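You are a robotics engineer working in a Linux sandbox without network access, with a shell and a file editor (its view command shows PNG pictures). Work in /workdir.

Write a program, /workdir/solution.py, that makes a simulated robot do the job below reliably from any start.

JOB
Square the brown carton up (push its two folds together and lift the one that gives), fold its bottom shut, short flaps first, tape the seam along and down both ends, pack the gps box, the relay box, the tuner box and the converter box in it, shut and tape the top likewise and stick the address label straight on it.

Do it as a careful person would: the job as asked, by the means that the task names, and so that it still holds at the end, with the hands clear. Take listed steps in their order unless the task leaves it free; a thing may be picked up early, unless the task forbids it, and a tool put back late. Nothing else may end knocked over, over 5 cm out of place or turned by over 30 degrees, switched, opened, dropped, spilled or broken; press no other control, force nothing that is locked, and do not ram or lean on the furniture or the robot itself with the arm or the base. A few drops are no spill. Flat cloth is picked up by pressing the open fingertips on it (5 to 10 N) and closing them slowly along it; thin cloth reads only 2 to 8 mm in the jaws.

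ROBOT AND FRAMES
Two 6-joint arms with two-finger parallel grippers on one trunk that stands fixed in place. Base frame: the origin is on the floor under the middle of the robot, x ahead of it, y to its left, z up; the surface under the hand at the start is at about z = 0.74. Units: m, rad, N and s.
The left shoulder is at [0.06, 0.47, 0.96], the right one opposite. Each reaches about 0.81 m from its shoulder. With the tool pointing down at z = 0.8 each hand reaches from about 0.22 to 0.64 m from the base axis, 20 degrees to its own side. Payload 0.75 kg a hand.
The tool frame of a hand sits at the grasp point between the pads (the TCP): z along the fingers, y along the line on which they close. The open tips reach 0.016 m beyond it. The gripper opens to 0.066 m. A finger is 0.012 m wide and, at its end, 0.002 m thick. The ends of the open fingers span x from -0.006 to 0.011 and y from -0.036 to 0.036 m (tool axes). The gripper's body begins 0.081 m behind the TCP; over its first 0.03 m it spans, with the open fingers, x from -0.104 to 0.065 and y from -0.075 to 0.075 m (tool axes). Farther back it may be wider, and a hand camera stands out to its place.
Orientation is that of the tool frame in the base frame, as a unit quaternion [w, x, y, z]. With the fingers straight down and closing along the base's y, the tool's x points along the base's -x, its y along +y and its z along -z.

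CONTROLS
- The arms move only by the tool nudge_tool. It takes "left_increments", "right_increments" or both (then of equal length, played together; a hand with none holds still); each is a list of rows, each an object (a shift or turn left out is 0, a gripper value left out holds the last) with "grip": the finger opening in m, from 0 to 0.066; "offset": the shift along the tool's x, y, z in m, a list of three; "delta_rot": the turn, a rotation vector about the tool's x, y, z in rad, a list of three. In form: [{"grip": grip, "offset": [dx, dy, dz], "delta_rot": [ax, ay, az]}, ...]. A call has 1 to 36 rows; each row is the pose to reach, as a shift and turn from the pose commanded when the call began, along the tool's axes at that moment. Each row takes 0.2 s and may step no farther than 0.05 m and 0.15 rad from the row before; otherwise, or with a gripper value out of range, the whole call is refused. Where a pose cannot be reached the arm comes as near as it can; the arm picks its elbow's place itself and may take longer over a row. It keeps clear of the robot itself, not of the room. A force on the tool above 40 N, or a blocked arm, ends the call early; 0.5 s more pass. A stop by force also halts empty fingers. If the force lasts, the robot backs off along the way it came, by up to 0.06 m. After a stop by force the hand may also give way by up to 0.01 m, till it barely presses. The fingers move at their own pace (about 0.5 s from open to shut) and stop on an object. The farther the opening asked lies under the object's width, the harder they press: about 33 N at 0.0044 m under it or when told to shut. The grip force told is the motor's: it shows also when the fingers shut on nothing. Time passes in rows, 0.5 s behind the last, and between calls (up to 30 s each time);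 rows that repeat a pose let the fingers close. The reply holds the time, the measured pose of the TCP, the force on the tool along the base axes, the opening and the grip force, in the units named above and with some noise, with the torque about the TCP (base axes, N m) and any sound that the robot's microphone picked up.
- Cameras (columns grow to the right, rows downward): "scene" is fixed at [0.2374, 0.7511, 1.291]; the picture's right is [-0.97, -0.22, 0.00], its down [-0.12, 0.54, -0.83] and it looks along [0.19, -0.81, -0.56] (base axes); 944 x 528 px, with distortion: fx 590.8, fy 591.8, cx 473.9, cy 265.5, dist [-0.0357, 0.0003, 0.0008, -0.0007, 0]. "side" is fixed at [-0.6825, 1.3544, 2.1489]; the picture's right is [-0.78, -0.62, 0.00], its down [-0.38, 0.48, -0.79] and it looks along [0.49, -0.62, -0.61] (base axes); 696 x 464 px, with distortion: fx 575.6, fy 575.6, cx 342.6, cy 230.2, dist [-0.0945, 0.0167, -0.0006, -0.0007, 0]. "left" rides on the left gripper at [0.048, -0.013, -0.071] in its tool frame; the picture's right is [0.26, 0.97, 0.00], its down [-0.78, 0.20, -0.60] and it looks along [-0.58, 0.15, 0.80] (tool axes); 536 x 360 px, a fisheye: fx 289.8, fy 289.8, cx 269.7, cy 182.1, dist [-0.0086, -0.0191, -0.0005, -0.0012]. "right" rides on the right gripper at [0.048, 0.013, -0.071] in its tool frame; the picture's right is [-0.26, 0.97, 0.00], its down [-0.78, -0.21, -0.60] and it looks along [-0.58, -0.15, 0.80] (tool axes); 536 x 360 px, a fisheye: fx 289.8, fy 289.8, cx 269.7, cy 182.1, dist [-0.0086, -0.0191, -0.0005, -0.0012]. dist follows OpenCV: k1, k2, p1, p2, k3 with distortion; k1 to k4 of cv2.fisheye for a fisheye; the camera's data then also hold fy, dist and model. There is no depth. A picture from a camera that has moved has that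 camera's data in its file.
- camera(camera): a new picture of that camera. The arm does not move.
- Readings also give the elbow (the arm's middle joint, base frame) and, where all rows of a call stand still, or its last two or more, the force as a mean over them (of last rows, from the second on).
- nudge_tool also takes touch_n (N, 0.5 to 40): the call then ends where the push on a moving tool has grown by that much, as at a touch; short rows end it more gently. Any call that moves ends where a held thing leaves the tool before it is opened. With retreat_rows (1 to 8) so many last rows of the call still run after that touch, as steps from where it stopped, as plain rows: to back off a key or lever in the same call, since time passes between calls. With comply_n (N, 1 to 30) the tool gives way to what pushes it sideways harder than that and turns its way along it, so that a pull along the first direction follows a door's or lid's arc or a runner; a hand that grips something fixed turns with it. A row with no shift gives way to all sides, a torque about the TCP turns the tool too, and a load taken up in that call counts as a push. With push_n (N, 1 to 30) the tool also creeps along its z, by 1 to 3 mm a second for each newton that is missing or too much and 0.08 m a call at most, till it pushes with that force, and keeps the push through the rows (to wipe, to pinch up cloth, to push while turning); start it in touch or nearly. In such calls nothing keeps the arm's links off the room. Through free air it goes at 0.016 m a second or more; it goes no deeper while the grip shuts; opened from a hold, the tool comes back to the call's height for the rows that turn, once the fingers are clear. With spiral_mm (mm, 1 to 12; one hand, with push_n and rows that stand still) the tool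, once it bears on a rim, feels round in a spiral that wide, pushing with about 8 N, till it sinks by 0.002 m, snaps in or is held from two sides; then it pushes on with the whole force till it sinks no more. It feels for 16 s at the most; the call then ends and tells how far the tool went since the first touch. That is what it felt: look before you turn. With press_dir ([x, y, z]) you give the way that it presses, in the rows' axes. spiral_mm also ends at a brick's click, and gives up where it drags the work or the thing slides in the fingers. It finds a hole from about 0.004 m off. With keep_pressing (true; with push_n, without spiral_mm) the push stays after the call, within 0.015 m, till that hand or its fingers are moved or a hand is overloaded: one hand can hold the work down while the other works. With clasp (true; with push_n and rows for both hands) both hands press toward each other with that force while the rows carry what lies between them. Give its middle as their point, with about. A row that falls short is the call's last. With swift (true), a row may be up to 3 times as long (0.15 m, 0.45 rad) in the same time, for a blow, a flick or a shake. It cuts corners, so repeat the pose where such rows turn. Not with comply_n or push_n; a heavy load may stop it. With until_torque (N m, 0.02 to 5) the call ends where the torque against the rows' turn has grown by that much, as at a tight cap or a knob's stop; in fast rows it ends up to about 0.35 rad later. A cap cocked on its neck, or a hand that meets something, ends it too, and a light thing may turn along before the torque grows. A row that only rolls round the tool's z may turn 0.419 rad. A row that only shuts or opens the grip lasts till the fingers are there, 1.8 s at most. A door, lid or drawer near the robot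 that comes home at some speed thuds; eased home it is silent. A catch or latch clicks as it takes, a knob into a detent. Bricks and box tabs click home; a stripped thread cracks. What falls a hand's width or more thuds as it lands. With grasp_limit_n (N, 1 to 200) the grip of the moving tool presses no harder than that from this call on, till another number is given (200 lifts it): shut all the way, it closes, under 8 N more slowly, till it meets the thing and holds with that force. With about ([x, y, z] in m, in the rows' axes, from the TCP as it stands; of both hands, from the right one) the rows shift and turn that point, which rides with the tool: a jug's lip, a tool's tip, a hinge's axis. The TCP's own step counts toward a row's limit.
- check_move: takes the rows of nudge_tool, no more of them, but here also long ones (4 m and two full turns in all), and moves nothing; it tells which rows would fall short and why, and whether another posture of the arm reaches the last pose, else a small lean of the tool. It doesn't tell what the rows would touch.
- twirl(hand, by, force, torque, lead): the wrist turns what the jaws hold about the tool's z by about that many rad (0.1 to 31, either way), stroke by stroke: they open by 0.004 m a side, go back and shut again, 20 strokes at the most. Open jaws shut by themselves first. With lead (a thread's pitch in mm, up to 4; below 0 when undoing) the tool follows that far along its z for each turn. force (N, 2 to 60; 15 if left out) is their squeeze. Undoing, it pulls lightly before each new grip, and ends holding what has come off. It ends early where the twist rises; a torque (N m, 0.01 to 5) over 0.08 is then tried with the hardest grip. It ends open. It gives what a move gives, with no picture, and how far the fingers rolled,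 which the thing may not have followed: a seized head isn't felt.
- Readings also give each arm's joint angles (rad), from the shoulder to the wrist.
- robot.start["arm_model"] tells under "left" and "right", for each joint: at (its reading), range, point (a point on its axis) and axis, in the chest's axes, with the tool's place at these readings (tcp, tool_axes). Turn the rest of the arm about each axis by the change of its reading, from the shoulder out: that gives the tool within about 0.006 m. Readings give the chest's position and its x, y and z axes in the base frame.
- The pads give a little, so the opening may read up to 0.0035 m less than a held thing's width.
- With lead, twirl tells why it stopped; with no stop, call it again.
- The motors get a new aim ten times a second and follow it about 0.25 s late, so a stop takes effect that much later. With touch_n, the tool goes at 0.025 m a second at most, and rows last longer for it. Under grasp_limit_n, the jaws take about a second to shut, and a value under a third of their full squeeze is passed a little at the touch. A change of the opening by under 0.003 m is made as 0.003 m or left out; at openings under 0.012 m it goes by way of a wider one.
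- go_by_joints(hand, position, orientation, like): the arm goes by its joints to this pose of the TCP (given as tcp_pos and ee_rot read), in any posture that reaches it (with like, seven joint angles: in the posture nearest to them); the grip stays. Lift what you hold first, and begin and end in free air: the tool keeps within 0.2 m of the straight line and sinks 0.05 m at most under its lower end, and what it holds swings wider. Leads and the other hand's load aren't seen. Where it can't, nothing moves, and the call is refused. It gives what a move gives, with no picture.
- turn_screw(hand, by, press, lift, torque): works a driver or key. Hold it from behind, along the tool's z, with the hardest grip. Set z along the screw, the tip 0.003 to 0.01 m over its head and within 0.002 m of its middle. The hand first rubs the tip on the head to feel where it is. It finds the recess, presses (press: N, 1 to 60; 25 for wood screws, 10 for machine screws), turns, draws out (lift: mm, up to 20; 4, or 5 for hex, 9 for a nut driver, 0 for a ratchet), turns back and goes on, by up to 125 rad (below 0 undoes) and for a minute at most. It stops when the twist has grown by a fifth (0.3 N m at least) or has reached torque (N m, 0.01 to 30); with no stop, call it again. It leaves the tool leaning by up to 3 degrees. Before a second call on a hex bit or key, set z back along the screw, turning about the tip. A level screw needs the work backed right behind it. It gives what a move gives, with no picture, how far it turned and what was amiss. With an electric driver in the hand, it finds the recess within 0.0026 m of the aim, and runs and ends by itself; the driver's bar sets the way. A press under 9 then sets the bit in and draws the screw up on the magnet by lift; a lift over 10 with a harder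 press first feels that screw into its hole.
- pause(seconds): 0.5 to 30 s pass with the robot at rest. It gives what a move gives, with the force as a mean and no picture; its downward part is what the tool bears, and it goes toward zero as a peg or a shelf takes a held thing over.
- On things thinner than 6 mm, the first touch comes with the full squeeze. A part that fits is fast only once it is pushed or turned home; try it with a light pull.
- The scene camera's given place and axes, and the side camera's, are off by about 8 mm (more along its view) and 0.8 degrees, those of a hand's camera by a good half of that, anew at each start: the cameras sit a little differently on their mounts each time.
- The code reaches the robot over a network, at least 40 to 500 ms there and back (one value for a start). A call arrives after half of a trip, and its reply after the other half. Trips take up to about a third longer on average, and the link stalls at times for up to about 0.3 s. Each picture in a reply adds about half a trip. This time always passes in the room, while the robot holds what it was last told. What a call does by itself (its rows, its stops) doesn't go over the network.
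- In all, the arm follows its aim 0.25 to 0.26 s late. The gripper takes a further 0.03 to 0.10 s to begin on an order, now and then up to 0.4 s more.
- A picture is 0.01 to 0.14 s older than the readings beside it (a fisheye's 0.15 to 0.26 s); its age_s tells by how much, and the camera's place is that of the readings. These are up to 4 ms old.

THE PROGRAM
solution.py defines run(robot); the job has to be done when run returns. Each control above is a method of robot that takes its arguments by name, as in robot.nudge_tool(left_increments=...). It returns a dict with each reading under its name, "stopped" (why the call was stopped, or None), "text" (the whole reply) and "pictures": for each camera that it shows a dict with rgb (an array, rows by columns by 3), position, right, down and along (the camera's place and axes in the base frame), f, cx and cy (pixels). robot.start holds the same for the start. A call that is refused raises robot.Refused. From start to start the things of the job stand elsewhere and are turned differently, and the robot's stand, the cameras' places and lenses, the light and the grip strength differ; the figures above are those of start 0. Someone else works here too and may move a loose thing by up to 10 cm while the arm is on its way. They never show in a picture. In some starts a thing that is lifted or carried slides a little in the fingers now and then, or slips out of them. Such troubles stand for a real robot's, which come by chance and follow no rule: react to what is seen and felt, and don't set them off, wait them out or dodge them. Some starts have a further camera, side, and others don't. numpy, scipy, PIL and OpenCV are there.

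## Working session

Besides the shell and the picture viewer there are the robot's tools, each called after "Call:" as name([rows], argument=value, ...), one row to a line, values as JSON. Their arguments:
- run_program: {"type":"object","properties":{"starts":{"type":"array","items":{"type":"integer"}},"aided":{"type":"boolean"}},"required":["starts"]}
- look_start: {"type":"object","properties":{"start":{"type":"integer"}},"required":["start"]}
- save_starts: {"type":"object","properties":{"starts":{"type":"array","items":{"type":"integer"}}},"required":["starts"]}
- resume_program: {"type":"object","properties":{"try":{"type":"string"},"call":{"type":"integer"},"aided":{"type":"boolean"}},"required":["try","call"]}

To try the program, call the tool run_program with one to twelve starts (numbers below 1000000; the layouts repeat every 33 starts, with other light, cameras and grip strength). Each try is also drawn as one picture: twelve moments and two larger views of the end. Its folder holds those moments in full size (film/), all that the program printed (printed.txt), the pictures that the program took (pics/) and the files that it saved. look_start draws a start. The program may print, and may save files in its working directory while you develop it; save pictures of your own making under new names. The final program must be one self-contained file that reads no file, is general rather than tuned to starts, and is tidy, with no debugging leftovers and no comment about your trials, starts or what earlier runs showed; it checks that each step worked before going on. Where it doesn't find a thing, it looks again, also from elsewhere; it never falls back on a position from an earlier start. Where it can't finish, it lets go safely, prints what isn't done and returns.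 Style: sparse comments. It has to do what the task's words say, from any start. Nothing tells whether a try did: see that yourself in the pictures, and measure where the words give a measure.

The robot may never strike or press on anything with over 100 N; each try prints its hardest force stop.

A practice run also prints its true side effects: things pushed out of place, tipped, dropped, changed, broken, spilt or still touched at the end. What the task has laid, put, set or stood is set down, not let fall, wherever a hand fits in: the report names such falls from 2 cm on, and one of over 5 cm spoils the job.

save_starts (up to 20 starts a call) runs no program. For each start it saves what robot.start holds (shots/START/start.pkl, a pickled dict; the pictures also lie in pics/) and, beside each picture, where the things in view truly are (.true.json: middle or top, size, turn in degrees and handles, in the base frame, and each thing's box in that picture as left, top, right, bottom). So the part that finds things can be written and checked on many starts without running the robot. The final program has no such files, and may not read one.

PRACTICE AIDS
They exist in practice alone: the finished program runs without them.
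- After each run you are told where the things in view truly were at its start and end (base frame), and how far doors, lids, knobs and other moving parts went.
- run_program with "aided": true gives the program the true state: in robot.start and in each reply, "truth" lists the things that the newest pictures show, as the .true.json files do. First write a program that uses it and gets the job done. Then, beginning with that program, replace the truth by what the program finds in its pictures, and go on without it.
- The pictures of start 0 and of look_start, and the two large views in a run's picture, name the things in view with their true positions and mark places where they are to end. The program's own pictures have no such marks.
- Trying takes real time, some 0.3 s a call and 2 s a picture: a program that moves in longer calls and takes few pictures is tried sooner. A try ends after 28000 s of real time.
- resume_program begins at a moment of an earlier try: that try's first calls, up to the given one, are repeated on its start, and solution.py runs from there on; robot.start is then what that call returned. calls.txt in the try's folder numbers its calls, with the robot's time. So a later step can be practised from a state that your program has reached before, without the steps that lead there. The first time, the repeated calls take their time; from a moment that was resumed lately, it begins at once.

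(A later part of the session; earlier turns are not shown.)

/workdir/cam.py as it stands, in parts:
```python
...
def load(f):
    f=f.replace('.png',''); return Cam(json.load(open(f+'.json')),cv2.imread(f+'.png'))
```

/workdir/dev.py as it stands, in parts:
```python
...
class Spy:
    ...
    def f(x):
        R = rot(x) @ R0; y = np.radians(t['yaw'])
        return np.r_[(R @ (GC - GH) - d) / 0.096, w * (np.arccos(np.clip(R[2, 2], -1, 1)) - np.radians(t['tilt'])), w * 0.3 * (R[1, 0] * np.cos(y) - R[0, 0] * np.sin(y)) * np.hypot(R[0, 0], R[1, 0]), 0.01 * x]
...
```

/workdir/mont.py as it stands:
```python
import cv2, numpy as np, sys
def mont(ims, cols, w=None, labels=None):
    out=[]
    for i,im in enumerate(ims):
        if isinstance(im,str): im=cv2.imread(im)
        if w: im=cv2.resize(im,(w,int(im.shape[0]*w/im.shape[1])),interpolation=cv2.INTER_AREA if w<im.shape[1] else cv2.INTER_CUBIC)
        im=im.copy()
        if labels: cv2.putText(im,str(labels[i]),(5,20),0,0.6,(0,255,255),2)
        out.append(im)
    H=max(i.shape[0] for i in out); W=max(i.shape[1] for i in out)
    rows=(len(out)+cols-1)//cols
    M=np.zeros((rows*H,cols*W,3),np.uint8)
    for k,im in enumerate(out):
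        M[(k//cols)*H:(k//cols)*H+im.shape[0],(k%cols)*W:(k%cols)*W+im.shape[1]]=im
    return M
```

```bash
cd /workdir && cat st1.py st2.py st3.py
```

```text
CORNER = vec(0.0105, 0, TIP)
def edge(p, R): return pose(p - R @ CORNER, R)
def cp(T): return apply(T, CORNER)
def cz(a): return cp(a.at)[2]
def creep(b, h, z):
    a = b.arm[h]
    for _ in range(7):
        e = z - cz(a)
        if e < 0.0005: break
        b.move(speed=0.03, **{h: shifted(a.goal, UP * min(0.8 * e, 0.004))})
def square(b):
    R = b.right
    C = carton_truth(); Y = C[:3, 1]
    def L(y, z, p=78.5): return C @ edge(vec(0, y, z), pointing(-90, p, 180))
    def Rt(y, z, p=83): return C @ edge(vec(0.005, y, z), pointing(90, p, 180))
    b.move(left=shifted(b.left.goal, UP * 0.05), right=shifted(b.right.goal, UP * 0.05))
    b.move(by_joints=True, left=Way(L(0.116, 0.08), 0), right=Way(Rt(-0.266, 0.08), 0))
    b.move(left=L(0.116, 0.02), right=Rt(-0.266, 0.02))
    b.move(speed=0.04, left=Way(L(0.116, 0.004), push=-UP * 7), right=Rt(-0.266, 0.005)); show(b, 'down')
    b.move(speed=0.03, right=Way(Rt(-0.25, 0.005), push=Y * 4)); show(b, 'close up')
    y0 = apply(inv(C), cp(R.at))[1]
    c = 0.0042
    b.move(speed=0.04, right=[Rt(y0 - 0.004, 0.006), Way(Rt(y0 - 0.004, 0.001), push=-UP * 3)]); show(b, 'table')
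    z0 = cz(R)
    b.move(speed=0.03, right=shifted(R.goal, UP * (c + z0 - cp(R.goal)[2] - 0.003)))
    creep(b, 'right', z0 + c)
    b.play({'right': [(R.aim + vec(0.05 * t, 0, 0, 0, 0, 0), None, NO_PUSH) for t in (0.2, 0.4, 0.6, 0.8, 1, 1)]}); show(b, 'preload'); print(cz(R) - z0)
    _, y0, z0 = apply(inv(C), cp(R.at))
    def arc(a, s=0, p=83, f=5):
        return Way(Rt(y0 + 0.15 * (1 - cos(a)) - s, z0 + 0.15 * sin(a) - 0.005 + 0.003 * min(a / 45, 1), p), push=(Y * cos(a) - UP * sin(a)) * f)
    GL = b.left.goal
    span = lambda: norm(cp(R.at) - cp(b.left.at))
    b.move(speed=0.04, right=[Way(R.at, push=Y * 7), Way(arc(12).pose, push=Y * 8)]); d0 = span()
    for a, f in ((12, 20), (28, 20)):
        b.move(speed=0.04, hold=2, right=Way(arc(a).pose, push=(Y - UP * sin(a / 2)) * f), left=Way(GL, push=-UP * 4 - Y * (f - 8) * 0.7)); show(b, 'push %d %.1f' % (f, (d0 - span()) * 1000))
    if d0 - span() < 0.006 and b.right.force.any() and "Fake" not in str(b.robot.r): return
    b.move(speed=0.06, right=arc(30, f=7), left=Way(L(0.116, 0.007, 75), push=-Y * 6)); show(b, 'arc30')
    s = 0.09
    def stop(a, s, p, up=0.0): return Way(L(0.116 - s - up * cos(a), 0.007 + up * sin(a), p), push=-Y * 7 * (cos(a) + 0.4 * sin(a)))
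    b.move(speed=0.06, right=[arc(40, 0.02, 83, 7), arc(52, 0.045, 80, 7), arc(64, 0.07, 77, 7)], left=[stop(40, 0.02, 73), stop(52, 0.045, 73), stop(64, 0.07, 68)]); show(b, 'arc64')
    b.move(speed=0.06, right=[arc(80, s, 75, 8)], left=[stop(80, s, 55, 0.02)]); show(b, 'arc80')
    b.move(left=[L(0.16 - s, 0.06, 55), L(0.26 - s, 0.2, 55)], right=arc(90, s, 75, 8)); show(b, 'left away')
    b.move(speed=0.06, right=[arc(105, s, 75, 7), arc(120, s, 75, 4)]); show(b, 'arc120')
    b.move(speed=0.06, hold=12, right=[arc(135, s, 75, 4)]); show(b, 'arc135')
    b.move(speed=0.08, right=[shifted(arc(120, s, 75, 0).pose, UP * 0.005), shifted(arc(100, s, 75, 0).pose, UP * 0.03)]); show(b, 'off')

def both(ways): return {h: [w[h] for w in ways] for h in HANDS}
def both(ways): return {h: [w[h] for w in ways] for h in HANDS}
def pinch(K, pitch, grip=None, back=0.0, press=0):
    R = pointing(0, pitch, 0)
    return {h: Way(K @ pose(vec(0, s * 0.11, 0) - back * R[:, 2], R), grip, -UP * press) for h, s in (('left', 1), ('right', -1))}
def tube_foot():
    return carton_truth() @ pose((0.1255, -0.075 * cos(TRUTH['brown carton left wall']['now']), 0))
def stand_up(b, F0, W, length=0.239):
    F1 = W @ pose((-0.078, 0, 0)); F1[2, 3] = 0.74
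    def at(F, a): return F @ pose(Ry(a) @ vec(-length, 0, 0.078))
    p0, p1 = 48, 105
    P0 = at(F0, 0)
    b.move(by_joints=True, flips={'left': 1, 'right': 1}, **pinch(shifted(P0, UP * 0.1), p0, 0.05, 0.07))
    b.move(**both([pinch(P0, p0, None, 0.05)])); b.settle(*HANDS)
    b.move(speed=0.08, **pinch(P0, p0))
    b.move(hold=5, squeeze=20, **pinch(P0, p0, 0)); show(b, 'pinched')
    def carried(t):
        return pinch(at(shifted(blend(F0, F1, np.clip(1.25 * t - 0.25, 0, 1)), UP * 0.025 * min(1, 4 * t)), (p1 - p0) * t), p0 + (p1 - p0) * t)
    b.move(speed=0.1, **both([carried(t) for t in np.arange(1, 9) / 8])); show(b, 'carried')
    P1 = at(F1, 90); foot = at(F1, p1 - p0)
    b.move(speed=0.04, **pinch(foot, p1, press=3)); show(b, 'foot')
    b.move(speed=0.06, squeeze=2, **both([pinch(blend(foot, P1, 0.4), p1 - 3, press=3)])); show(b, 'half')
    b.move(speed=0.06, **both([pinch(P1, 92, press=2)])); show(b, 'rolled')
    b.move(hold=3, squeeze=200, **pinch(P1, 85, 0.04))
    b.move(**pinch(P1, 70, 0.04, 0.05)); show(b, 'stands')
def lay_down(b, B, F1):
    F0 = B @ pose((0.078, 0, -0.1765))
    def clasp(F, tilt, lift=0.0, half=0.112, squeeze=0.0, press=0.0):
        K, ways = F @ pose(Ry(tilt) @ vec(-0.125, 0, 0.1315) + UP * lift), {}
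        for h, s, turn in (('left', 1, tilt - 45), ('right', -1, min(tilt, 60) - 15)):
            R = Ry(turn) @ pointing(-90 * s, 8)
            ways[h] = Way(K @ pose(vec(0, s * half, 0) - R @ vec(-0.0055, 0, TIP), R), 0, -s * squeeze * K[:3, 1] - UP * press)
        return ways
    b.move(by_joints=True, flips={'left': -1, 'right': 1}, **clasp(F0, 0, 0.1, 0.145))
    b.move(**clasp(F0, 0, 0, 0.135)); b.settle(*HANDS); show(b, 'beside')
    b.move(speed=0.05, **both([clasp(F0, 0), clasp(F0, 0, squeeze=8)])); show(b, 'clasped')
    b.move(speed=0.1, **both([clasp(blend(F0, F1, t), 62 * t, 0.02, squeeze=8) for t in np.linspace(0, 1, 6)])); show(b, 'turned')
    b.move(speed=0.06, **both([clasp(F1, a, squeeze=6, press=1.5) for a in (62, 72, 81, 90)])); show(b, 'down')
    b.move(speed=0.05, **both([clasp(F1, 90), clasp(F1, 90, half=0.14)])); show(b, 'let go')
    b.move(**clasp(F1, 90, 0.13, 0.16)); show(b, 'off')
def lookat(arm, eye, target, roll=0):
    d = unit(vec(*target) - vec(*eye)); s = -SIDE[arm.hand]
    M = np.column_stack([[0.26 * s, 0.97, 0], [-0.78, 0.2 * s, -0.6], [-0.58, 0.15 * s, 0.8]]); U, _, V = np.linalg.svd(M); M = U @ V
    r = unit(np.cross(d, UP)); C = np.column_stack([r, np.cross(d, r), d]) @ Rz(roll)
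    return pose(eye, C) @ inv(pose((0.048, -0.013 * s, -0.071), M))
def finger(B, p, R, side=0.0, grip=0, push=NO_PUSH):
    return Way(B @ pose(vec(*p) - R @ (CORNER + vec(0, side, 0)), R), grip, B[:3, :3] @ push)
SPAN = 0.046
def holdway(B, y, z, f=0, pitch=40, x=0):
    return finger(B, (x, y, z), pointing(-90, pitch), 0, SPAN, -UP * f)
def fold_shorts(b, B):
    def shorts(a, r=0.047, f=0):
        y, z = 0.11 - r * sin(a) + 0.002 * cos(a), -0.0035 + r * cos(a) + 0.002 * sin(a)
        pitch = np.interp(a, (60, 100, 150), (30, 40, 70))
        return {h: finger(B, (0, s * y, z), pointing(-90 * s, pitch), push=vec(0, -s * cos(a), -sin(a)) * f) for h, s in (('left', 1), ('right', -1))}
    b.move(**{h: shifted(b.arm[h].goal, B[:3, 1] * 0.06 * s + UP * 0.02) for h, s in (('left', 1), ('right', -1))})
    b.move(by_joints=True, **shorts(-35, 0.075)); show(b, 'by')
    b.move(speed=0.12, **both([shorts(a, np.interp(a, (90, 150), (0.05, 0.025)), np.interp(a, (0, 20, 90, 155), (0, 3, 4, 9))) for a in (*range(-15, 141, 15), 155)])); show(b, 'shorts in')
    b.take(b.robot.pause(seconds=12))
    b.move(**both([shorts(120, 0.03), shorts(80), shorts(20, 0.11)])); show(b, 'shorts off')
def fold_longs(b, B):
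    def longs(a, lift=0.0, f=0, pitch=24, skew=30):
        slope, lap = min(18, 90 - a), np.interp(a, (0, 70), (0.02, 0.035))
        x = 0.075 - 0.075 * sin(a) + 0.002 * cos(a) + lap * cos(slope)
        z = 0.075 * cos(a) + 0.002 * sin(a) - lap * sin(slope) + lift
        return {h: finger(B @ pose(R=Rz(turn)), (x, -0.06, z), pointing(90 - skew, pitch), 0.002, push=vec(-sin(slope), 0, -cos(slope)) * f) for h, turn in (('left', 180), ('right', 0))}
    b.move(by_joints=True, flips={'left': -1}, **{h: shifted(w.pose, B[:3, 1] * 0.06 * s) for (h, w), s in zip(longs(0, 0.05).items(), (1, -1))})
    b.move(**longs(0, 0.015)); b.settle(*HANDS); show(b, 'beside')
    b.move(speed=0.08, **both([longs(0, 0, 2), longs(10, 0, 5), longs(22, 0, 7)])); show(b, '22')
    b.move(speed=0.08, **both([longs(35, 0, 7), longs(50, 0, 6)])); show(b, '50')
    b.move(speed=0.08, **both([longs(65, 0, 6), longs(80, 0, 9), longs(90, 0, 12)])); show(b, '90')
    near = (-SPAN / 2 - 0.002, 0.06, 0.003)
    b.move(speed=0.08, left=[finger(B, near, pointing(-90, 35), 0, 0, -UP * 11), finger(B, near, pointing(-90, 38, 12), 0, 0, -UP * 11)])
    b.move(speed=0.02, left=finger(B, near, pointing(-90, 38, 12), -SPAN / 2 - 0.002, SPAN, -UP * 11)); show(b, 'open')
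    b.move(speed=0.05, left=[holdway(B, 0.06, 0.003, 12), holdway(B, 0.06, 0.003, 18)]); show(b, 'both')
    b.move(right=[longs(90, 0.02)['right'], shifted(longs(90, 0.06)['right'].pose, -B[:3, 1] * 0.08)]); show(b, 'off')
def gunR(az, el, up=90): return Rz(az) @ Ry(el) @ Rx(up)
GRASP = pose((-0.192, 0.033, -0.005), pointing(0, 90, 180))
def rolled(G0, t):
    az, p = heading(G0[:3, 0]), G0[:3, 3]
    R = gunR(az - 25 * t * t, 55 * t ** 0.8, 8 + 82 * t); c = abs(R[2, 2])
    return pose((p[0], p[1], 0.74 + 0.029 * c + 0.0125 * np.sqrt(1 - c * c)), R)
def gun_up(G0): return pose((G0[0, 3] - 0.08, G0[1, 3], 0.86), gunR(-50, 90))
def fetch(b):
    G0 = b.G0 = gun_truth(np.eye(3))
    T = G0 @ GRASP; T[:3, :3] = (rolled(G0, 0) @ GRASP)[:3, :3]
    b.move(right=Way(pose((0.4, -0.34, 0.98), pointing(25, 60, 0)), 0.055), by_joints=True)
    b.jump('right', b.right.need(T @ pose((0, 0, -0.19)), b.right.aim, -1))
    b.move(right=T @ pose((0, 0, -0.06))); b.settle('right')
    b.move(speed=0.08, right=T)
    b.move(hold=5, squeeze=200, right=Way(T, 0)); show(b, 'gripped')
    b.move(speed=0.1, right=[rolled(G0, t) @ GRASP for t in (0.05, 0.15, 0.3, 0.45, 0.6, 0.75, 0.9, 1)])
    b.right.trim *= 0; b.right.burden = 3.5, apply(inv(GRASP), (-0.115, 0.05, 0)); b.right.working = inv(GRASP)[:3, 3]
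    b.move(right=gun_up(G0) @ GRASP); show(b, 'gun up'); b.H = gun_show(b, GRASP)
def put_back(b):
    G0 = b.G0
    b.move(right=[gun_up(G0) @ b.H, shifted(rolled(G0, 1), UP * 0.03) @ b.H]); show(b, 'above', ['right'])
    b.move(speed=0.06, right=shifted(rolled(G0, 1), UP * 0.002) @ b.H); show(b, 'touch', ['right'])
    b.right.burden, b.right.working = None, vec(0, 0, TIP)
    b.move(speed=0.1, right=[rolled(G0, t) @ b.H for t in (0.9, 0.75, 0.6, 0.45, 0.3, 0.15, 0.05, 0)]); show(b, 'lying', ['right'])
    b.move(speed=0.05, hold=3, right=Way(shifted(b.right.goal, -UP * 0.002), 0.055))
    b.move(right=b.right.goal @ pose((0, 0, -0.19)))
    b.jump('right', b.right.need(pose((0.4, -0.34, 0.98), pointing(25, 60, 0)))); show(b, 'free')
def tape1(b, B):
    def G(y, z, el, f=NO_PUSH): return Way(B @ pose((0, y, z), gunR(-90, el)) @ b.H, push=B[:3, :3] @ f)
    def say(t): show(b, t, ['right']); gun_show(b, b.H, B)
    b.move(right=[G(-0.17, -0.02, 110), G(-0.14, -0.05, 130)]); show(b, 'at wall'); b.H = gun_show(b, b.H, B)
    b.move(speed=0.04, right=G(-0.124, -0.05, 130, vec(0, 6, 0))); say('on wall')
    b.move(speed=0.04, right=G(-0.124, -0.015, 130, vec(0, 4, 3))); say('up wall')
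    b.move(speed=0.05, right=[G(-0.128, 0.0, 130, vec(0, 0, 3)), G(-0.126, 0.03, 125, vec(0, 0, 3)), G(-0.1, 0.028, 110, vec(0, 2, 2)), G(-0.092, 0.0145, 100, vec(0, 1, -7))]); say('on top')
    b.move(speed=0.05, right=[G(0, 0.0145, 90, vec(0, 1, -8)), G(0, 0.0145, 90, vec(0, -1, -10))]); say('along'); snap(b, 'left')
    b.move(speed=0.05, left=[holdway(B, 0.06, 0.004), holdway(B, 0.06, 0.025)]); show(b, 'left up')
    b.move(left=[holdway(B, 0.08, 0.03), finger(B, (0.056, 0.07, 0.025), pointing(-135, 35))])
    b.move(speed=0.06, left=finger(B, (0.056, 0.06, 0.003), pointing(-135, 35), push=-UP * 14)); show(b, 'held')
    b.move(speed=0.05, right=G(0.095, 0.0145, 55, -UP * 7)); say('end')
def heard(b, what): return str(b.reply.get('heard', '')).count(what)
def tape2(b, B):
    def G(y, z, el, f=NO_PUSH): return Way(B @ pose((0, y, z), gunR(-90, el)) @ b.H, push=B[:3, :3] @ f)
    def say(t): show(b, t, ['right']); gun_show(b, b.H, B)
    b.move(speed=0.04, right=[G(0.105, 0.0145, 48, vec(0, 0, -5)), G(0.135, 0.02, 40), G(0.135, -0.002, 32)])
    b.move(speed=0.03, right=[G(0.125, -0.002, 30, vec(0, -6, -1))]); say('round')
    for z in (-0.014, -0.026, -0.035):
        b.move(speed=0.02, right=G(0.125, z, 30, vec(0, -6, -1))); say('down')
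    for el in (45, 52, 57, 62):
        b.move(speed=0.04, right=G(0.124, -0.04, el, vec(0, -1.5, 0)))
        if heard(b, 'snap'): break
    say('cut')
    b.move(speed=0.08, right=[G(0.15, -0.04, 50), G(0.165, 0.05, 55)], left=finger(B, (0.056, 0.06, 0.003), pointing(-135, 35), push=-UP * 8))
    b.move(right=[G(0.05, 0.07, 70), G(-0.14, 0.07, 90)], left=[finger(B, (0.056, 0.06, 0.003), pointing(-135, 35)), finger(B, (0.07, 0.09, 0.06), pointing(-135, 35))]); show(b, 'clear')
```

```bash
cd /workdir && cat st4.py st5.py dry.py lay.py; cat e12.py
```

```text
def open_truth():
    c = TRUTH['brown carton']
    return pose((*c['centre'][:2], 0.74), Rz(wrap(c['yaw'] + 90, 180))) @ pose((-0.0768, -0.0034, 0))
PLACES = {'gps': (0.052, 0.032, 0.016, -0.004, 0, 0.004), 'relay': (0.052, 0.026, 0.025, 0.056, 16, 0.008), 'tuner': (0.036, 0.024, 0.035, -0.058, -16, 0.008), 'converter': (0.046, 0.036, 0.016, -0.004, 0, 0.036)}
def pack(b, name):
    width, height, off, y, tilt, floor = PLACES[name]
    t = TRUTH[name + ' box']; az = t['yaw'] + (0 if name == 'gps' else 90)
    az = wrap(az + 20, 180) - 20
    R = pointing(0, 64); hold = pose(vec(off, 0, height - 0.008) - TIP * R[:, 2], R)
    S = pose((*t['centre'][:2], t['foot_top_z'][0]), Rz(az)) @ hold
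    b.move(by_joints=True, flips={'left': 1}, left=Way(shifted(S, UP * 0.16), OPEN))
    b.move(left=shifted(S, UP * 0.03)); b.settle('left')
    b.move(speed=0.06, left=S)
    b.move(hold=5, left=Way(S, width - 0.006)); print(name, 'w %.1f' % (b.left.width * 1000), b.reply['left_gripper_force'])
    b.move(left=[shifted(S, UP * 0.03), shifted(S, UP * 0.2)])
    P = open_truth()
    def D(z, back=0.0): return P @ pose((0.045 - off - back, y, z), Rx(tilt)) @ pose((0, 0, -height / 2)) @ hold
    low = floor + height / 2 + (0.014 if tilt else 0.002)
    b.move(by_joints=True, flips={'left': 1}, left=D(0.215, 0.02)); b.settle('left')
    b.move(speed=0.1, left=[D(0.13), D(low + 0.025)])
    b.move(speed=0.05, left=D(low)); show(b, 'low', ['left']); print('   tcp', apply(inv(P), b.left.at[:3, 3]), TRUTH[name + ' box']['centre'])
    if norm(b.left.lag) > 0.004: b.move(left=b.left.at)
    b.move(hold=3, left=Way(b.left.goal, width + 0.008))
    b.move(speed=0.12, left=[D(0.13), D(0.2, 0.02)]); t = TRUTH[name + ' box']; print('   at', (apply(inv(open_truth()), t['centre']) * 1000).round(), t['yaw'], t['tilt'])
def carry(b, P, W):
    def at(K, up=0.0): return K @ pose((0.018, 0, 0.16 + up))
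    b.move(by_joints=True, flips={'left': 1, 'right': 1}, **pinch(at(P), 70, 0.04, 0.06)); b.settle(*HANDS)
    b.move(speed=0.08, **pinch(at(P), 70))
    b.move(hold=5, squeeze=20, **pinch(at(P), 70, 0)); show(b, 'pinched')
    b.move(speed=0.08, **both([pinch(at(blend(P, W, t), 0.018), 70) for t in np.linspace(0, 1, 4)])); show(b, 'carried')
    b.move(speed=0.05, **pinch(at(W), 70)); show(b, 'down')
    b.move(hold=3, squeeze=200, **pinch(at(W), 70, 0.04))
    b.move(**pinch(at(W), 70, 0.04, 0.06)); show(b, 'stands')
def lab(t='', B=np.eye(4)):
    l = TRUTH['address label']; print('   label', t, (apply(inv(B), l['centre']) * 1000).round(), 'yaw %.0f' % (l['yaw'] - heading(B[:3, 0])), l['tilt'], (vec(*l['foot_top_z']) - B[2, 3]) * 1000)
def label_hold(L, pitch):
    R = Rx(pitch) @ pointing(-85, 0, -90)
    return L @ pose(vec(-0.047, 0.018, 0) - R @ vec(0.0025, 0, TIP), R)
def take_label(b):
    l = TRUTH['address label']; L = pose(l['centre'], Rz(l['yaw'] + 90)); T = label_hold(L, 30)
    b.move(by_joints=True, right=Way(shifted(T, L[:3, 1] * 0.05 + UP * 0.1), 0.03))
    b.move(right=shifted(T, L[:3, 1] * 0.04)); b.settle('right')
    b.move(speed=0.05, right=T)
    b.move(hold=5, squeeze=200, right=Way(T, 0))
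    b.move(speed=0.06, right=[shifted(T, UP * 0.04), shifted(T, UP * 0.12)]); lab('taken'); print(b.right.width)
def stick_label(b, B):
    L = B @ pose((0.034, 0, 0.0035), Rz(90))
    R = pointing(-90, 50)
    b.move(by_joints=True, right=label_hold(shifted(L, UP * 0.1), 24), left=finger(B, (0.04, 0.12, 0.1), R)); b.settle('right'); lab('above', B); snap(b, 'left')
    b.move(speed=0.06, right=label_hold(shifted(L, UP * 0.035), 24)); lab('near', B)
    b.move(speed=0.03, right=label_hold(shifted(L, UP * 0.015), 24)); lab('lower', B)
    b.move(speed=0.03, right=label_hold(shifted(L, UP * 0.004), 24)); lab('down', B); snap(b, 'left', 'right')
    b.move(left=finger(B, (0.04, 0.02, 0.03), R))
    b.move(speed=0.05, left=finger(B, (0.04, 0.02, 0.004), R, push=-UP * 8)); lab('pressed', B); show(b, 'pressed')
    b.move(hold=3, right=Way(shifted(b.right.goal, UP * 0.003), 0.008)); lab('open', B); snap(b, 'right')
    b.move(speed=0.04, right=shifted(b.right.goal, -B[:3, 0] * 0.05)); lab('out', B); snap(b, 'right', 'left')
    b.move(right=shifted(b.right.goal, -B[:3, 0] * 0.03 + UP * 0.06), left=finger(B, (0.04, 0.06, 0.1), R, grip=OPEN)); lab('free', B); snap(b, 'left'); show(b, 'free')
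# kinematic dry run of solution.py:  dry.py [run call]
import sys,pickle,glob,runpy,numpy as np,os
G=runpy.run_path('/workdir/solution.py'); globals().update(G)
class Fake:
    class Refused(Exception): pass
    def __init__(s):
        s.start=pickle.load(open('/workdir/shots/1/start.pkl','rb')); s.t=0; s.log=[]; s.full=[]
        import lay; s.truth=list(lay.things(1).values())
        s.q={h:np.delete(s.start[h+'_joint angles'],2) for h in HANDS}; s.g={h:0.066 for h in HANDS}
        s.cmd={h:forward(h,s.q[h]) for h in HANDS}
        if len(sys.argv)>2:
            e=[e for e in pickle.load(open(glob.glob('/workdir/runs/%s*/states.pkl'%sys.argv[1])[0],'rb')) if e[0]<=int(sys.argv[2])][-1]
            d=loads(e[2]); s.truth=list(e[3].values())
            for h in HANDS: s.q[h]=d['arm'][h].read; s.cmd[h]=d['arm'][h].sent
        s.start=s.reply()
    def reply(s):
        r=dict(s.start); r.update(t=s.t,truth=s.truth,stopped=None)
        for h in HANDS: r[h+'_joint angles']=np.insert(s.q[h],2,0).tolist(); r[h+'_gripper_width']=s.g[h]
        return r
    def go(s,h,T):
        c=[inverse(h,T,f) for f in (1,-1)]
        if c[0] is None: print('DRY out of reach',h,T[:3,3]); return
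        q=min(c,key=lambda q:np.abs(q-s.q[h]).sum())+SAG[0]+SAG[1]*own_weight(h,s.q[h])
        if np.abs(q-s.q[h]).max()>0.3: print('DRY jump',h,s.q[h],q)
        s.q[h]=q; s.cmd[h]=T; s.full.append((h,s.t,q)); s.log.append((h,s.t,own_weight(h,q)[1],abs(q[4]),abs(q[3]),abs(q[5])))
    def go_by_joints(s,hand,position,orientation,like):
        w,x,y,z=orientation; s.q[hand]=np.delete(like,2); s.go(hand,pose(position,Rotation.from_quat([x,y,z,w]).as_matrix())); s.t+=1; return s.reply()
    def nudge_tool(s,**k):
        for h in HANDS:
            rows=k.get(h+'_increments'); T0=s.cmd[h]
            for r in rows or []:
                T=T0@pose(r['offset'],rot(r['delta_rot'])); d=gap(T,s.cmd[h])
                if d[0]>0.05 or d[1]>0.15: print('DRY row too long',h,d)
                s.go(h,T); s.g[h]=r.get('grip',s.g[h])
            if rows: n=len(rows)
        s.t+=n*0.2+0.7; return s.reply()
    def camera(s,**k): return {k:v for k,v in s.reply().items() if k in ('pictures','truth','text')}
    def pause(s,**k): return s.reply()
f=Fake(); os.chdir('/tmp'); run(f)

for h in HANDS:
    L=np.array([l[1:] for l in f.log if l[0]==h])
    if len(L): print(h,'moment %.1f@%d'%(L[:,1].max(),L[L[:,1].argmax(),0]),'|q4|min %.2f@%d'%(L[:,2].min(),L[L[:,2].argmin(),0]),'q3max %.2f@%d'%(L[:,3].max(),L[L[:,3].argmax(),0]),'q5max %.2f@%d'%(L[:,4].max(),L[L[:,4].argmax(),0]))
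if os.environ.get('Q'):
    h,a,e=os.environ['Q'].split(); seen=None
    for l in f.full:
        if l[0]==h and float(a)<=l[1]<=float(e) and (seen is None or np.abs(l[2]-seen).max()>0.3): print('%.0f'%l[1],l[2].round(2)); seen=l[2]
import json,glob
from kin import *
def things(s):
    T={}
    for f in glob.glob('shots/%d/pics/*.true.json'%s):
        for t in json.load(open(f))['things']: T[t['name']]=t
    return T
if __name__=='__main__':
  for s in range(33):
    T=things(s); o='%2d '%s
    for n in ['brown carton','red tape gun','label feeder','black order tray','carton leaflet']:
        t=T.get(n); o+=' | '+('%.3f %.3f %4.0f'%(t['centre'][0],t['centre'][1],t['yaw']) if t else '-')
    print(o)
  print(list(things(0)))
  for n in ['red tape gun','label feeder','carton leaflet']: print(things(0)[n])
@safe
def run(robot):
    b = Bot(Spy(robot))
    views = survey(b)
    print(b.robot.t, b.robot.n, calibrate([b.left, b.right], views), [(b.arm[h].offsets * 1000).round() for h in HANDS])
```

View /workdir/start0/pics/000_scene.png

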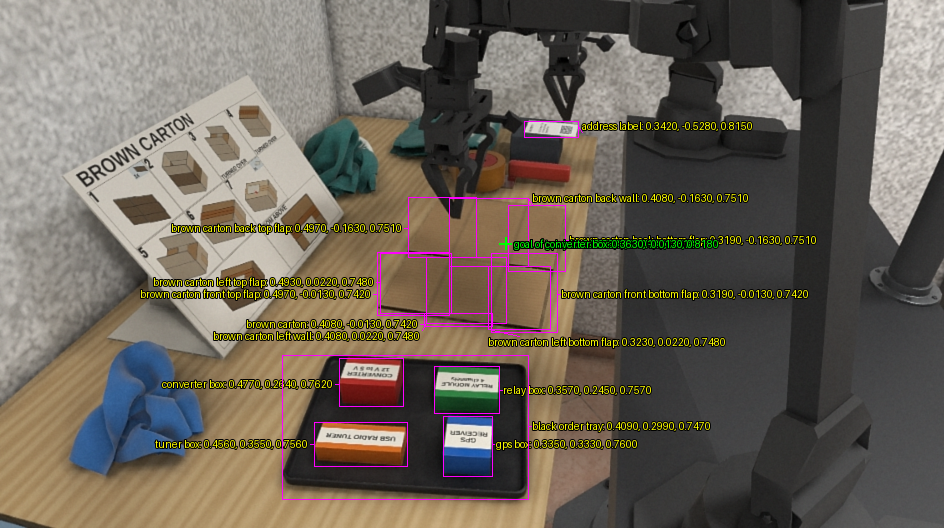

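```bash
cd /workdir && python3 lay.py | cut -c1-420; cat lp.py fv.py; ls runs | tail -20; du -sh runs
```

```text
 0  | 0.408 -0.013  -90 | - | - | 0.409 0.299  -81 | -
 1  | 0.462 0.041  -86 | 0.431 -0.304   -2 | - | 0.430 0.321  106 | -
 2  | 0.441 -0.091  -72 | 0.544 -0.408   -6 | - | - | -
 3  | 0.408 -0.013  -90 | - | - | 0.417 0.337  149 | -
 4  | 0.407 0.009  -67 | - | - | 0.428 0.305   -9 | -
 5  | 0.408 0.037  -90 | - | - | 0.428 0.371  -86 | -
 6  | 0.452 0.061  -92 | - | - | 0.521 0.390   72 | -
 7  | 0.374 0.021  -82 | 0.448 -0.290   -8 | - | - | -
 8  | 0.479 0.061  -84 | - | - | 0.503 0.346   75 | -
 9  | 0.496 0.020  -86 | 0.559 -0.290   -7 | - | 0.532 0.320   17 | -
10  | 0.401 0.036  -80 | - | - | 0.427 0.328 -167 | -
11  | 0.449 0.025  -98 | - | - | 0.464 0.337  146 | -
12  | 0.452 0.027  -91 | - | - | 0.522 0.364   24 | -
13  | 0.456 0.022  -82 | - | - | 0.430 0.394   78 | -
14  | 0.410 -0.009  -94 | - | - | 0.409 0.336   87 | -
15  | 0.408 -0.063  -90 | - | - | 0.358 0.266 -178 | -
16  | 0.479 0.068  -99 | - | - | 0.527 0.384  126 | -
17  | 0.479 0.036  -91 | - | - | 0.533 0.348  -39 | -
18  | 0.408 0.037  -90 | - | - | 0.414 0.322 -119 | -
19  | 0.405 0.036  -89 | - | - | 0.473 0.339 -178 | -
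20  | 0.379 0.019  -94 | - | - | 0.432 0.359  154 | -
21  | 0.411 0.030  -74 | - | - | 0.413 0.378  -21 | -
22  | 0.362 0.055  -78 | - | - | 0.429 0.394 -164 | -
23  | 0.362 0.028  -66 | - | - | 0.434 0.351 -136 | -
24  | 0.490 0.031 -100 | - | - | - | -
25  | 0.404 0.039  -77 | - | - | 0.462 0.375  -20 | -
26  | 0.402 0.056  -92 | - | - | 0.422 0.354  132 | -
27  | 0.348 0.038  -92 | - | - | 0.388 0.370  -10 | -
28  | 0.421 -0.009  -76 | - | - | 0.481 0.294  -95 | -
29  | 0.458 0.037  -90 | - | - | - | -
30  | 0.404 -0.030  -76 | 0.413 -0.374    0 | - | - | -
31  | 0.388 0.038 -103 | - | - | 0.423 0.354   28 | -
32  | 0.465 0.043  -97 | - | - | 0.512 0.382 -139 | -
['brown carton', 'gps box', 'brown carton inside', 'relay box', 'tuner box', 'converter box', 'address label', 'black order tray', 'brown carton front bottom flap', 'brown carton left wall', 'brown carton left bottom flap', 'brown carton back bottom flap', 'brown carton left top flap', 'brown carton back wall', 'brown carton front top flap', 'brown carton back top flap']
# last N pictures of the newest (or given) run -> v/a.png :  lp.py N cols zoom [filter] [run]
import cv2,glob,sys,numpy as np
n,c,z=int(sys.argv[1]),int(sys.argv[2]),float(sys.argv[3]); fl=sys.argv[4] if len(sys.argv)>4 else ''
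r=sorted(glob.glob('runs/%s*'%(sys.argv[5] if len(sys.argv)>5 else '')))[-1]
fs=[f for f in sorted(glob.glob(r+'/pics/*.png')) if fl in f.split('/')[-1]][-n:]; print(r,[f.split('/')[-1] for f in fs])
ims=[cv2.resize(cv2.imread(f),(int(536*z),int(360*z)),interpolation=cv2.INTER_AREA if z<1 else cv2.INTER_CUBIC) for f in fs]
while len(ims)%c: ims.append(ims[0]*0)
cv2.imwrite('v/a.png',np.vstack([np.hstack(ims[i:i+c]) for i in range(0,len(ims),c)]))
import sys,glob,cv2
from mont import *
# fv.py run idx,idx.. cols x0 y0 x1 y1 zoom
run=sorted(glob.glob('runs/%s*'%sys.argv[1]))[-1]; f=sorted(glob.glob(run+'/film/*.png'))
f=[f[int(i)] for i in sys.argv[2].split(',')]; c=int(sys.argv[3]); x0,y0,x1,y1=map(int,sys.argv[4:8]); z=float(sys.argv[8])
print(cv2.imread(f[0]).shape)
cv2.imwrite('v/a.png',mont([cv2.resize((255*(cv2.imread(x)[y0:y1,x0:x1]/255.)**0.7).astype('uint8'),None,fx=z,fy=z,interpolation=cv2.INTER_CUBIC) for x in f],c,None,[x.split('/')[-1][:-4] for x in f]))
105_start34
106_start34
107_start34
108_start34
109_start34
110_start34
111_start34
112_start0
112_start12
112_start17
112_start19
112_start20
112_start23
112_start25
112_start28
112_start3
112_start34
112_start4
112_start68
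113_start34
905M	runsTraceback (most recent call last):
  File "/workdir/lay.py", line 15, in <module>
    for n in ['red tape gun','label feeder','carton leaflet']: print(things(0)[n])
                                                                     ~~~~~~~~~^^^
KeyError: 'red tape gun'
```

```bash
cd /workdir && grep -l -i drag e*.py st*.py; cat e11.py; python3 - <<'E'
import cv2,glob,numpy as np
fs=sorted(glob.glob('runs/113_start34/pics/*.png')); print([f.split('/')[-1] for f in fs])
fs=[f for f in fs if not f.split('/')[-1].startswith('000')]
sel=[fs[i] for i in (0,1,16,17,18,19)]
ims=[cv2.imread(f) for f in sel]
cv2.imwrite('v/a.png',np.vstack([np.hstack(ims[i:i+2]) for i in (0,2,4)]))
E
```

```text
def lab(t=''):
    l = TRUTH['address label']; print('   label', t, (vec(*l['centre']) * 1000).round(), l['yaw'], l['tilt'], l['size'], l['foot_top_z'])
@safe
def run(robot):
    b = fresh(robot)
    l = TRUTH['address label']; L = pose(l['centre'], Rz(l['yaw'] + 90))
    R = pointing(-85, 30, -90)
    T = L @ pose(vec(-0.047, 0.018, 0) - R @ vec(0.0025, 0, TIP), R)
    b.move(left=Way(shifted(b.left.goal, UP * 0.05), OPEN), right=shifted(b.right.goal, UP * 0.05))
    b.move(by_joints=True, right=Way(pose((0.33, -0.36, 1.0), pointing(-40, 60, -45)), 0.03))
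    b.move(by_joints=True, right=shifted(T @ pose((0, 0, -0.06)), UP * 0.08))
    b.move(by_joints=True, left=lookat(b.left, (0.3, 0.0, 0.95), (0.32, -0.5, 0.82)))
    b.move(right=shifted(T, L[:3, 1] * 0.04)); b.settle('right'); snap(b, 'right'); lab('before'); show(b, 'before')
    b.move(speed=0.05, right=T); b.settle('right'); snap(b, 'right'); lab('in'); show(b, 'in')
    b.move(hold=5, squeeze=15, right=Way(T, 0)); snap(b, 'right'); lab('shut'); show(b, 'shut'); print(b.right.width)
    b.move(speed=0.04, right=shifted(T, UP * 0.02)); snap(b, 'right'); lab('up'); show(b, 'up')
    b.move(speed=0.08, right=shifted(T, UP * 0.08)); snap(b, 'right', 'left'); lab('up'); show(b, 'up2')
['000_left.png', '000_right.png', '000_scene.png', '000_side.png', '005_left.png', '006_right.png', '010_left.png', '011_right.png', '015_left.png', '016_right.png', '020_left.png', '021_right.png', '024_left.png', '025_right.png', '029_left.png', '030_right.png', '033_left.png', '034_right.png', '038_left.png', '039_right.png', '043_left.png', '044_right.png', '047_left.png', '048_right.png']
```

View /workdir/v/a.png

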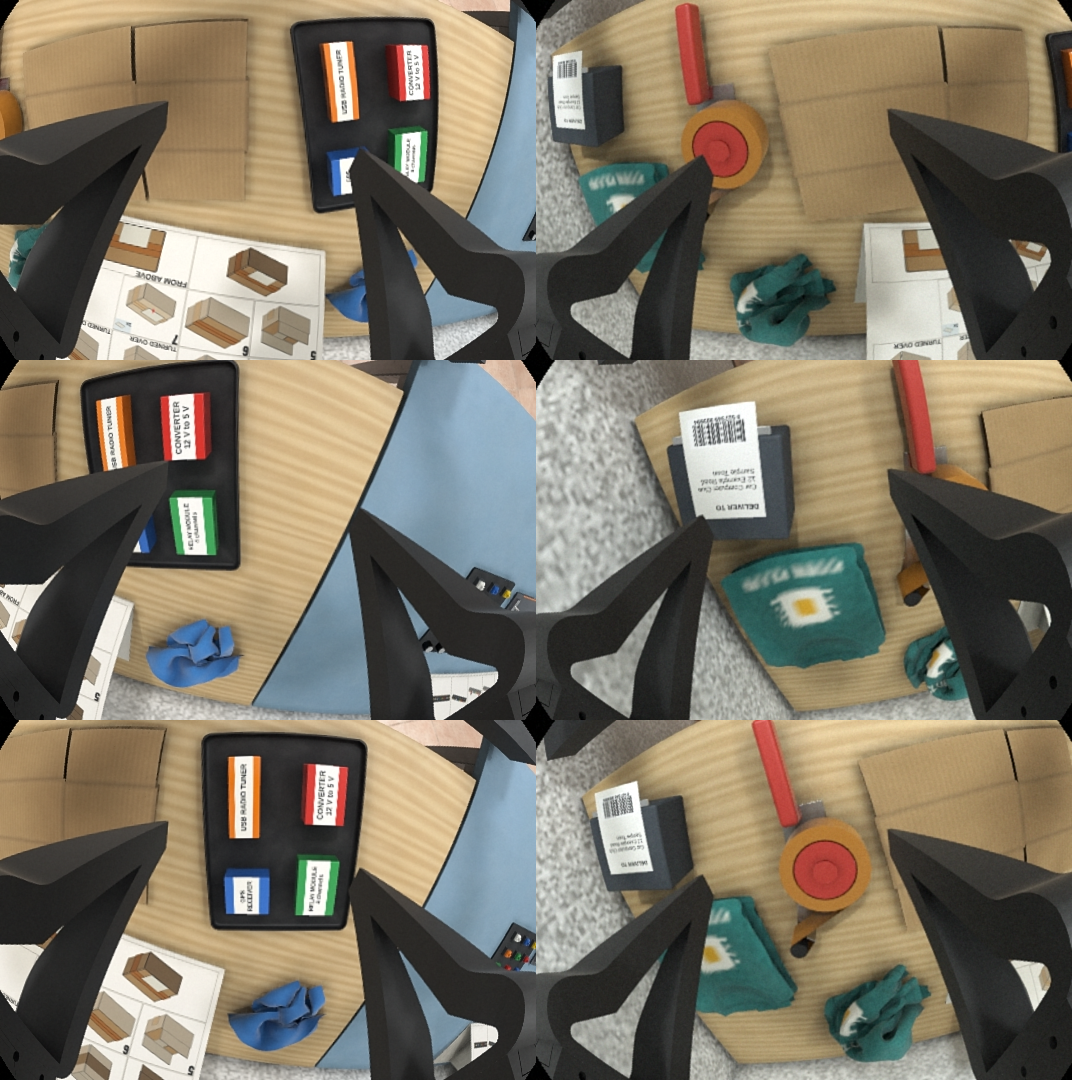

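```bash
cd /workdir && cat e10.py | head -40; grep -l -i "drag" runs/*/printed.txt | head; python3 - <<'E'
import pickle,runpy
P=pickle.load(open('runs/113_start34/pics.pkl','rb'))
T=P[-1][4]
for k,v in T.items(): print(k,{a:b for a,b in v.items() if a not in('name','box')})
print({k:v for k,v in P[-1][2].items() if k!='rgb'})
E
```

```text
@safe
def run(robot):
    b = resumed(robot, '084', 100)
    B = upright_truth()
    def G(y, z, el, f=NO_PUSH): return Way(B @ pose((0, y, z), gunR(-90, el)) @ b.H, push=B[:3, :3] @ f)
    def say(t):
        Gn = gun_truth((b.right.at @ inv(b.H))[:3, :3], 0); L = inv(B) @ Gn
        print(t, (L[1:3, 3] * 1000).round(), 'el %.0f' % np.degrees(np.arctan2(-L[2, 0], L[2, 1])), ((inv(B) @ b.right.at @ inv(b.H))[1:3, 3] * 1000).round(1), TRUTH['brown carton left wall']['centre'][:2])
    b.move(speed=0.04, right=[G(0.105, 0.0145, 48, vec(0, 0, -5)), G(0.135, 0.02, 40), G(0.135, -0.008, 32)]); say('over')
    b.move(speed=0.03, right=[G(0.125, -0.01, 30, vec(0, -5, -1))]); say('round')
    for k in range(1, 12):
        b.move(speed=0.04, hold=0, right=G(0.125, -0.01 - 0.006 * k, 30, vec(0, -5.5, -1))); say('d')
    b.move(speed=0.04, right=[G(0.12, -0.078, 46, vec(0, -5, 0)), G(0.118, -0.08, 57, vec(0, -4, 0))]); say('cut')
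    b.move(speed=0.04, right=[G(0.15, -0.08, 60)]); say('away')
runs/029_start34/printed.txt
brown carton {'centre': [0.462, 0.041, 0.742], 'size': [0.22, 0.101, 0.004], 'yaw': -86.0, 'tilt': 0, 'foot_top_z': [0.74, 0.743]}
gps box {'centre': [0.508, 0.296, 0.76], 'size': [0.056, 0.052, 0.032], 'yaw': 106.0, 'tilt': 0, 'foot_top_z': [0.744, 0.776]}
brown carton inside {'top': [0.418, 0.038, 0.818], 'size': [0.208, 0.138], 'yaw': -86.0}
relay box {'centre': [0.475, 0.381, 0.757], 'size': [0.052, 0.078, 0.026], 'yaw': 106.0, 'tilt': 0, 'foot_top_z': [0.744, 0.77]}
tuner box {'centre': [0.39, 0.26, 0.756], 'size': [0.036, 0.098, 0.024], 'yaw': 106.0, 'tilt': 0, 'foot_top_z': [0.744, 0.768]}
converter box {'centre': [0.358, 0.347, 0.762], 'size': [0.046, 0.07, 0.036], 'yaw': 106.0, 'tilt': 0, 'foot_top_z': [0.744, 0.78]}
address label {'centre': [0.334, -0.519, 0.815], 'size': [0.076, 0.114, 0.0], 'yaw': -104.0, 'tilt': 0, 'foot_top_z': [0.814, 0.816]}
brown carton back bottom flap {'centre': [0.385, -0.115, 0.751], 'handles': [[0.358, -0.153, 0.751]], 'moves': 'turns', 'axis': [0.08, -1.0, 0.0], 'pivot': [0.423, -0.112, 0.751], 'now': 0.0, 'shut_open': [90.0, 0.0]}
brown carton front bottom flap {'centre': [0.373, 0.034, 0.742], 'handles': [[0.341, 0.068, 0.742]], 'moves': 'turns', 'axis': [-0.08, 1.0, 0.0], 'pivot': [0.412, 0.037, 0.742], 'now': 0.0, 'shut_open': [90.0, 0.0]}
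brown carton left bottom flap {'centre': [0.375, 0.07, 0.748], 'handles': [[0.347, 0.043, 0.749]], 'moves': 'turns', 'axis': [0.08, -1.0, 0.03], 'pivot': [0.413, 0.073, 0.748], 'now': 0.0, 'shut_open': [90.0, 0.0]}
brown carton right bottom flap {'centre': [0.392, -0.15, 0.744], 'handles': [[0.36, -0.128, 0.744]], 'moves': 'turns', 'axis': [-0.08, 1.0, -0.03], 'pivot': [0.43, -0.147, 0.744], 'now': -0.0, 'shut_open': [90.0, 0.0]}
black order tray {'centre': [0.43, 0.321, 0.747], 'size': [0.2, 0.27, 0.014], 'yaw': 106.0, 'tilt': 0, 'foot_top_z': [0.74, 0.754]}
brown carton back wall {'centre': [0.474, -0.108, 0.751], 'moves': 'turns', 'axis': [-1.0, -0.08, 0.0], 'pivot': [0.482, -0.218, 0.749], 'now': 178.0, 'shut_open': [90.0, 0.0]}
brown carton left wall {'centre': [0.459, 0.076, 0.748], 'moves': 'turns', 'axis': [-1.0, -0.08, 0.0], 'pivot': [0.465, 0.001, 0.749], 'now': 2.0, 'shut_open': [90.0, 0.0]}
brown carton left top flap {'centre': [0.544, 0.083, 0.748], 'handles': [[0.574, 0.085, 0.748]], 'moves': 'turns', 'axis': [-0.08, 1.0, -0.03], 'pivot': [0.506, 0.08, 0.748], 'now': 0.0, 'shut_open': [90.0, 0.0]}
brown carton back top flap {'centre': [0.562, -0.101, 0.751], 'handles': [[0.592, -0.099, 0.751]], 'moves': 'turns', 'axis': [-0.08, 1.0, 0.0], 'pivot': [0.524, -0.104, 0.751], 'now': 0.0, 'shut_open': [90.0, 0.0]}
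red tape gun {'centre': [0.431, -0.304, 0.769], 'size': [0.307, 0.125, 0.058], 'yaw': -2.0, 'tilt': 0, 'foot_top_z': [0.74, 0.798], 'handles': [[0.337, -0.318, 0.769]]}
label feeder {'centre': [0.36, -0.526, 0.777], 'size': [0.12, 0.118, 0.075], 'yaw': -104.0, 'tilt': 0, 'foot_top_z': [0.74, 0.815]}
brown carton front top flap {'centre': [0.551, 0.048, 0.742], 'handles': [[0.58, 0.05, 0.742]], 'moves': 'turns', 'axis': [0.08, -1.0, 0.0], 'pivot': [0.513, 0.045, 0.742], 'now': 0.0, 'shut_open': [90.0, 0.0]}
folded teal t-shirt {'centre': [0.601, -0.506, 0.75], 'size': [0.215, 0.244, 0.021], 'yaw': -91.0, 'tilt': 0, 'foot_top_z': [0.738, 0.762]}
brown carton right wall {'centre': [0.476, -0.144, 0.744], 'moves': 'turns', 'axis': [-1.0, -0.08, 0.0], 'pivot': [0.471, -0.069, 0.743], 'now': 2.0, 'shut_open': [90.0, 0.0]}
{'position': array([ 0.344 , -0.2686,  1.1069]), 'right': array([ 0.2548,  0.9661, -0.0423]), 'down': array([ 0.8619, -0.2071,  0.4629]), 'along': array([ 0.4385, -0.1544, -0.8854]), 'f': 289.8, 'cx': 269.7, 'cy': 182.1, 'fy': 289.8, 'dist': array([-0.0086, -0.0191, -0.0005, -0.0012]), 'model': 'fisheye', 'age_s': 0.228}
```

```bash
cd /workdir && cat runs/029_start34/printed.txt | cut -c1-200 | head -30; ls runs/029_start34; grep -n -i "drag" -B3 -A12 runs/029_start34/solution.py 2>/dev/null | tail -40; cat runs/113_start34/printed.txt; ls runs/113_start34; python3 - <<'E'
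import pickle,glob,json
for s in (0,3,4,12,17,19,20,23,25,28):
    d=glob.glob('runs/112_start%d'%s)[0]
    import os
    print(s,os.listdir(d)) if s==0 else None
E
```

```text
above [4 t6] l lag[-1  0  0] F[-3  2  1] r lag[-1  1  2] F[1 1 0] | lw=2 [0.462, 0.041, 0.742] y-86.0 t0
press [6 t9] l lag[-2  0 -5] F[-4  3 12] r lag[-2  1 -5] F[-2 -3 10] | lw=2 [0.462, 0.041, 0.742] y-86.0 t0
drag [7 t10] l lag[-9 -2 -5] F[ 5 -2  4] r lag[-10   3  -6] F[6 1 4] | lw=2 [0.413, 0.049, 0.742] y-89.0 t0
up [8 t12] l lag[1 0 5] F[ 0  0 -2] r lag[ 2 -1  3] F[ 0 -1 -2] | lw=2 [0.411, 0.049, 0.742] y-89.0 t0
above [9 t15] l lag[-1  0  3] F[ 4 -3 -3] r lag[-1  0  2] F[ 4  2 -1] | lw=2 [0.411, 0.049, 0.742] y-89.0 t0
low [10 t16] l lag[-1 -1 -1] F[0 0 1] r lag[ 0 -3 -3] F[-1  2  7] | lw=2 [0.411, 0.049, 0.742] y-89.0 t0
table [11 t18] l lag[-1 -2 -3] F[-3  4 10] r lag[ 1 -3 -2] F[-2  1  4] | lw=2 [0.411, 0.049, 0.742] y-89.0 t0
preload [12 t19] l lag[-6 -9 -3] F[-7 10 13] r lag[-1  0  0] F[-4 -3  2] | lw=2 [0.411, 0.055, 0.742] y-89.0 t0
arc 10 [15 t21] l lag[-7 -8 -2] F[-6  9 11] r lag[0 1 3] F[ 0  0 -3] | lw=2 [0.411, 0.056, 0.742] y-89.0 t0
arc 20 [16 t22] l lag[-7 -7 -3] F[-5  8  8] r lag[0 1 4] F[ 0  0 -3] | lw=2 [0.411, 0.056, 0.742] y-89.0 t0
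arc 30 [17 t24] l lag[-6 -5 -3] F[-2  6  8] r lag[-1  1  3] F[ 0  0 -3] | lw=2 [0.411, 0.054, 0.742] y-89.0 t0
arc 40 [18 t25] l lag[-6 -4 -2] F[-1  3  6] r lag[0 0 3] F[ 0  0 -3] | lw=2 [0.411, 0.053, 0.742] y-89.0 t0
arc 50 [19 t27] l lag[-5 -3 -2] F[-2  3  5] r lag[0 0 3] F[-1 -1 -3] | lw=2 [0.411, 0.052, 0.742] y-89.0 t0
calls.txt
film
film.png
pics
printed.txt
solution.py
states.pkl
117-    elbow = SHOULDER[hand] + UPPER * waist @ vec(np.sin(q[1] + CRANK), 0, np.cos(q[1] + CRANK))
118-    fore = waist @ Ry(d[1] + d[2] - 90)
119-    R = fore @ Rx(s * d[3]) @ Ry(d[4]) @ Rx(s * d[5]) @ Ry(90)
120-    return pose(elbow + FORE * fore[:, 0] + HAND * R[:, 2], R)
121-
122-
123-def inverse(hand, T, flip=1):
--
174-    def command(self, q):
175-        self.slip = np.clip(self.slip + (q - self.aim) / 0.004, -1, 1)
176-        self.aim = q
177:        return forward(self.hand, q - SAG + DRAG * self.slip + self.trim)
178-
179-
180-class Bot:
181-    def __init__(self, robot):
182-        self.robot = robot
183-        self.arm = {h: Arm(h) for h in HANDS}
184-        self.left, self.right = self.arm["left"], self.arm["right"]
185-        self.take(robot.start)
186-        for h in HANDS:
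187-            self.sync(h)
188-
189-    def take(self, reply):
--
360-    b.move(by_joints=True, left=(P(C, 0.05, 0.10, -90), OPEN), right=(P(C, -0.17, 0.10, 90), OPEN)); show(b, 'above')
361-    b.move(left=P(C, 0.05, 0.025, -90), right=P(C, -0.17, 0.025, 90))
362-    b.move(speed=0.04, left=P(C, 0.05, 0.008, -90), right=P(C, -0.17, 0.010, 90)); show(b, 'press')
363:    b.move(speed=0.08, left=P(G, 0.05, 0.008, -90), right=P(G, -0.17, 0.010, 90)); show(b, 'drag')
364-    b.move(left=P(G, 0.05, 0.05, -90), right=P(G, -0.17, 0.05, 90)); show(b, 'up')
365-    C = carton_truth()
366-    def L(y, z, p=72, d=0): return shifted(C, vec(0, -d, 0)) @ tips_at(vec(0, y, z), pointing(-90, p))
367-    b.move(left=(L(0.125, 0.05), 0), right=(shifted(notch(C, 2, 72, 0.007, -0.010), vec(0, 0, 0.05)), OPEN)); show(b, 'above')
368-    b.move(left=L(0.125, 0.012), right=shifted(notch(C, 2, 72, 0.007, -0.010), vec(0, 0, 0.01))); show(b, 'low')
369-    b.move(speed=0.03, left=L(0.125, 0.002), right=notch(C, 2, 72, 0.008, -0.010)); show(b, 'table')
370-    b.move(speed=0.03, left=L(0.110, 0.002), right=notch(C, 2, 72, 0.008, 0.006)); show(b, 'preload')
371-    snap(b, 'left', 'right')
372-    for a in (10, 20, 30, 40, 50):
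373-        b.move(speed=0.04, right=notch(C, a, 72, 0.008, 0.006)); show(b, 'arc %d' % a)
374-    snap(b, 'scene')
43.1 42 4262 [array([ -1.,  -3.,  -0.,  14., -18.,  34.]), array([ -1.,  -6.,  -1., -13.,   8.,  41.])]
calls.txt
film
film.png
pics
pics.pkl
printed.txt
solution.py
states.pkl
0 ['film', 'calls.txt', 'solution.py', 'pics.pkl', 'printed.txt', 'pics', 'film.png', 'states.pkl']
```

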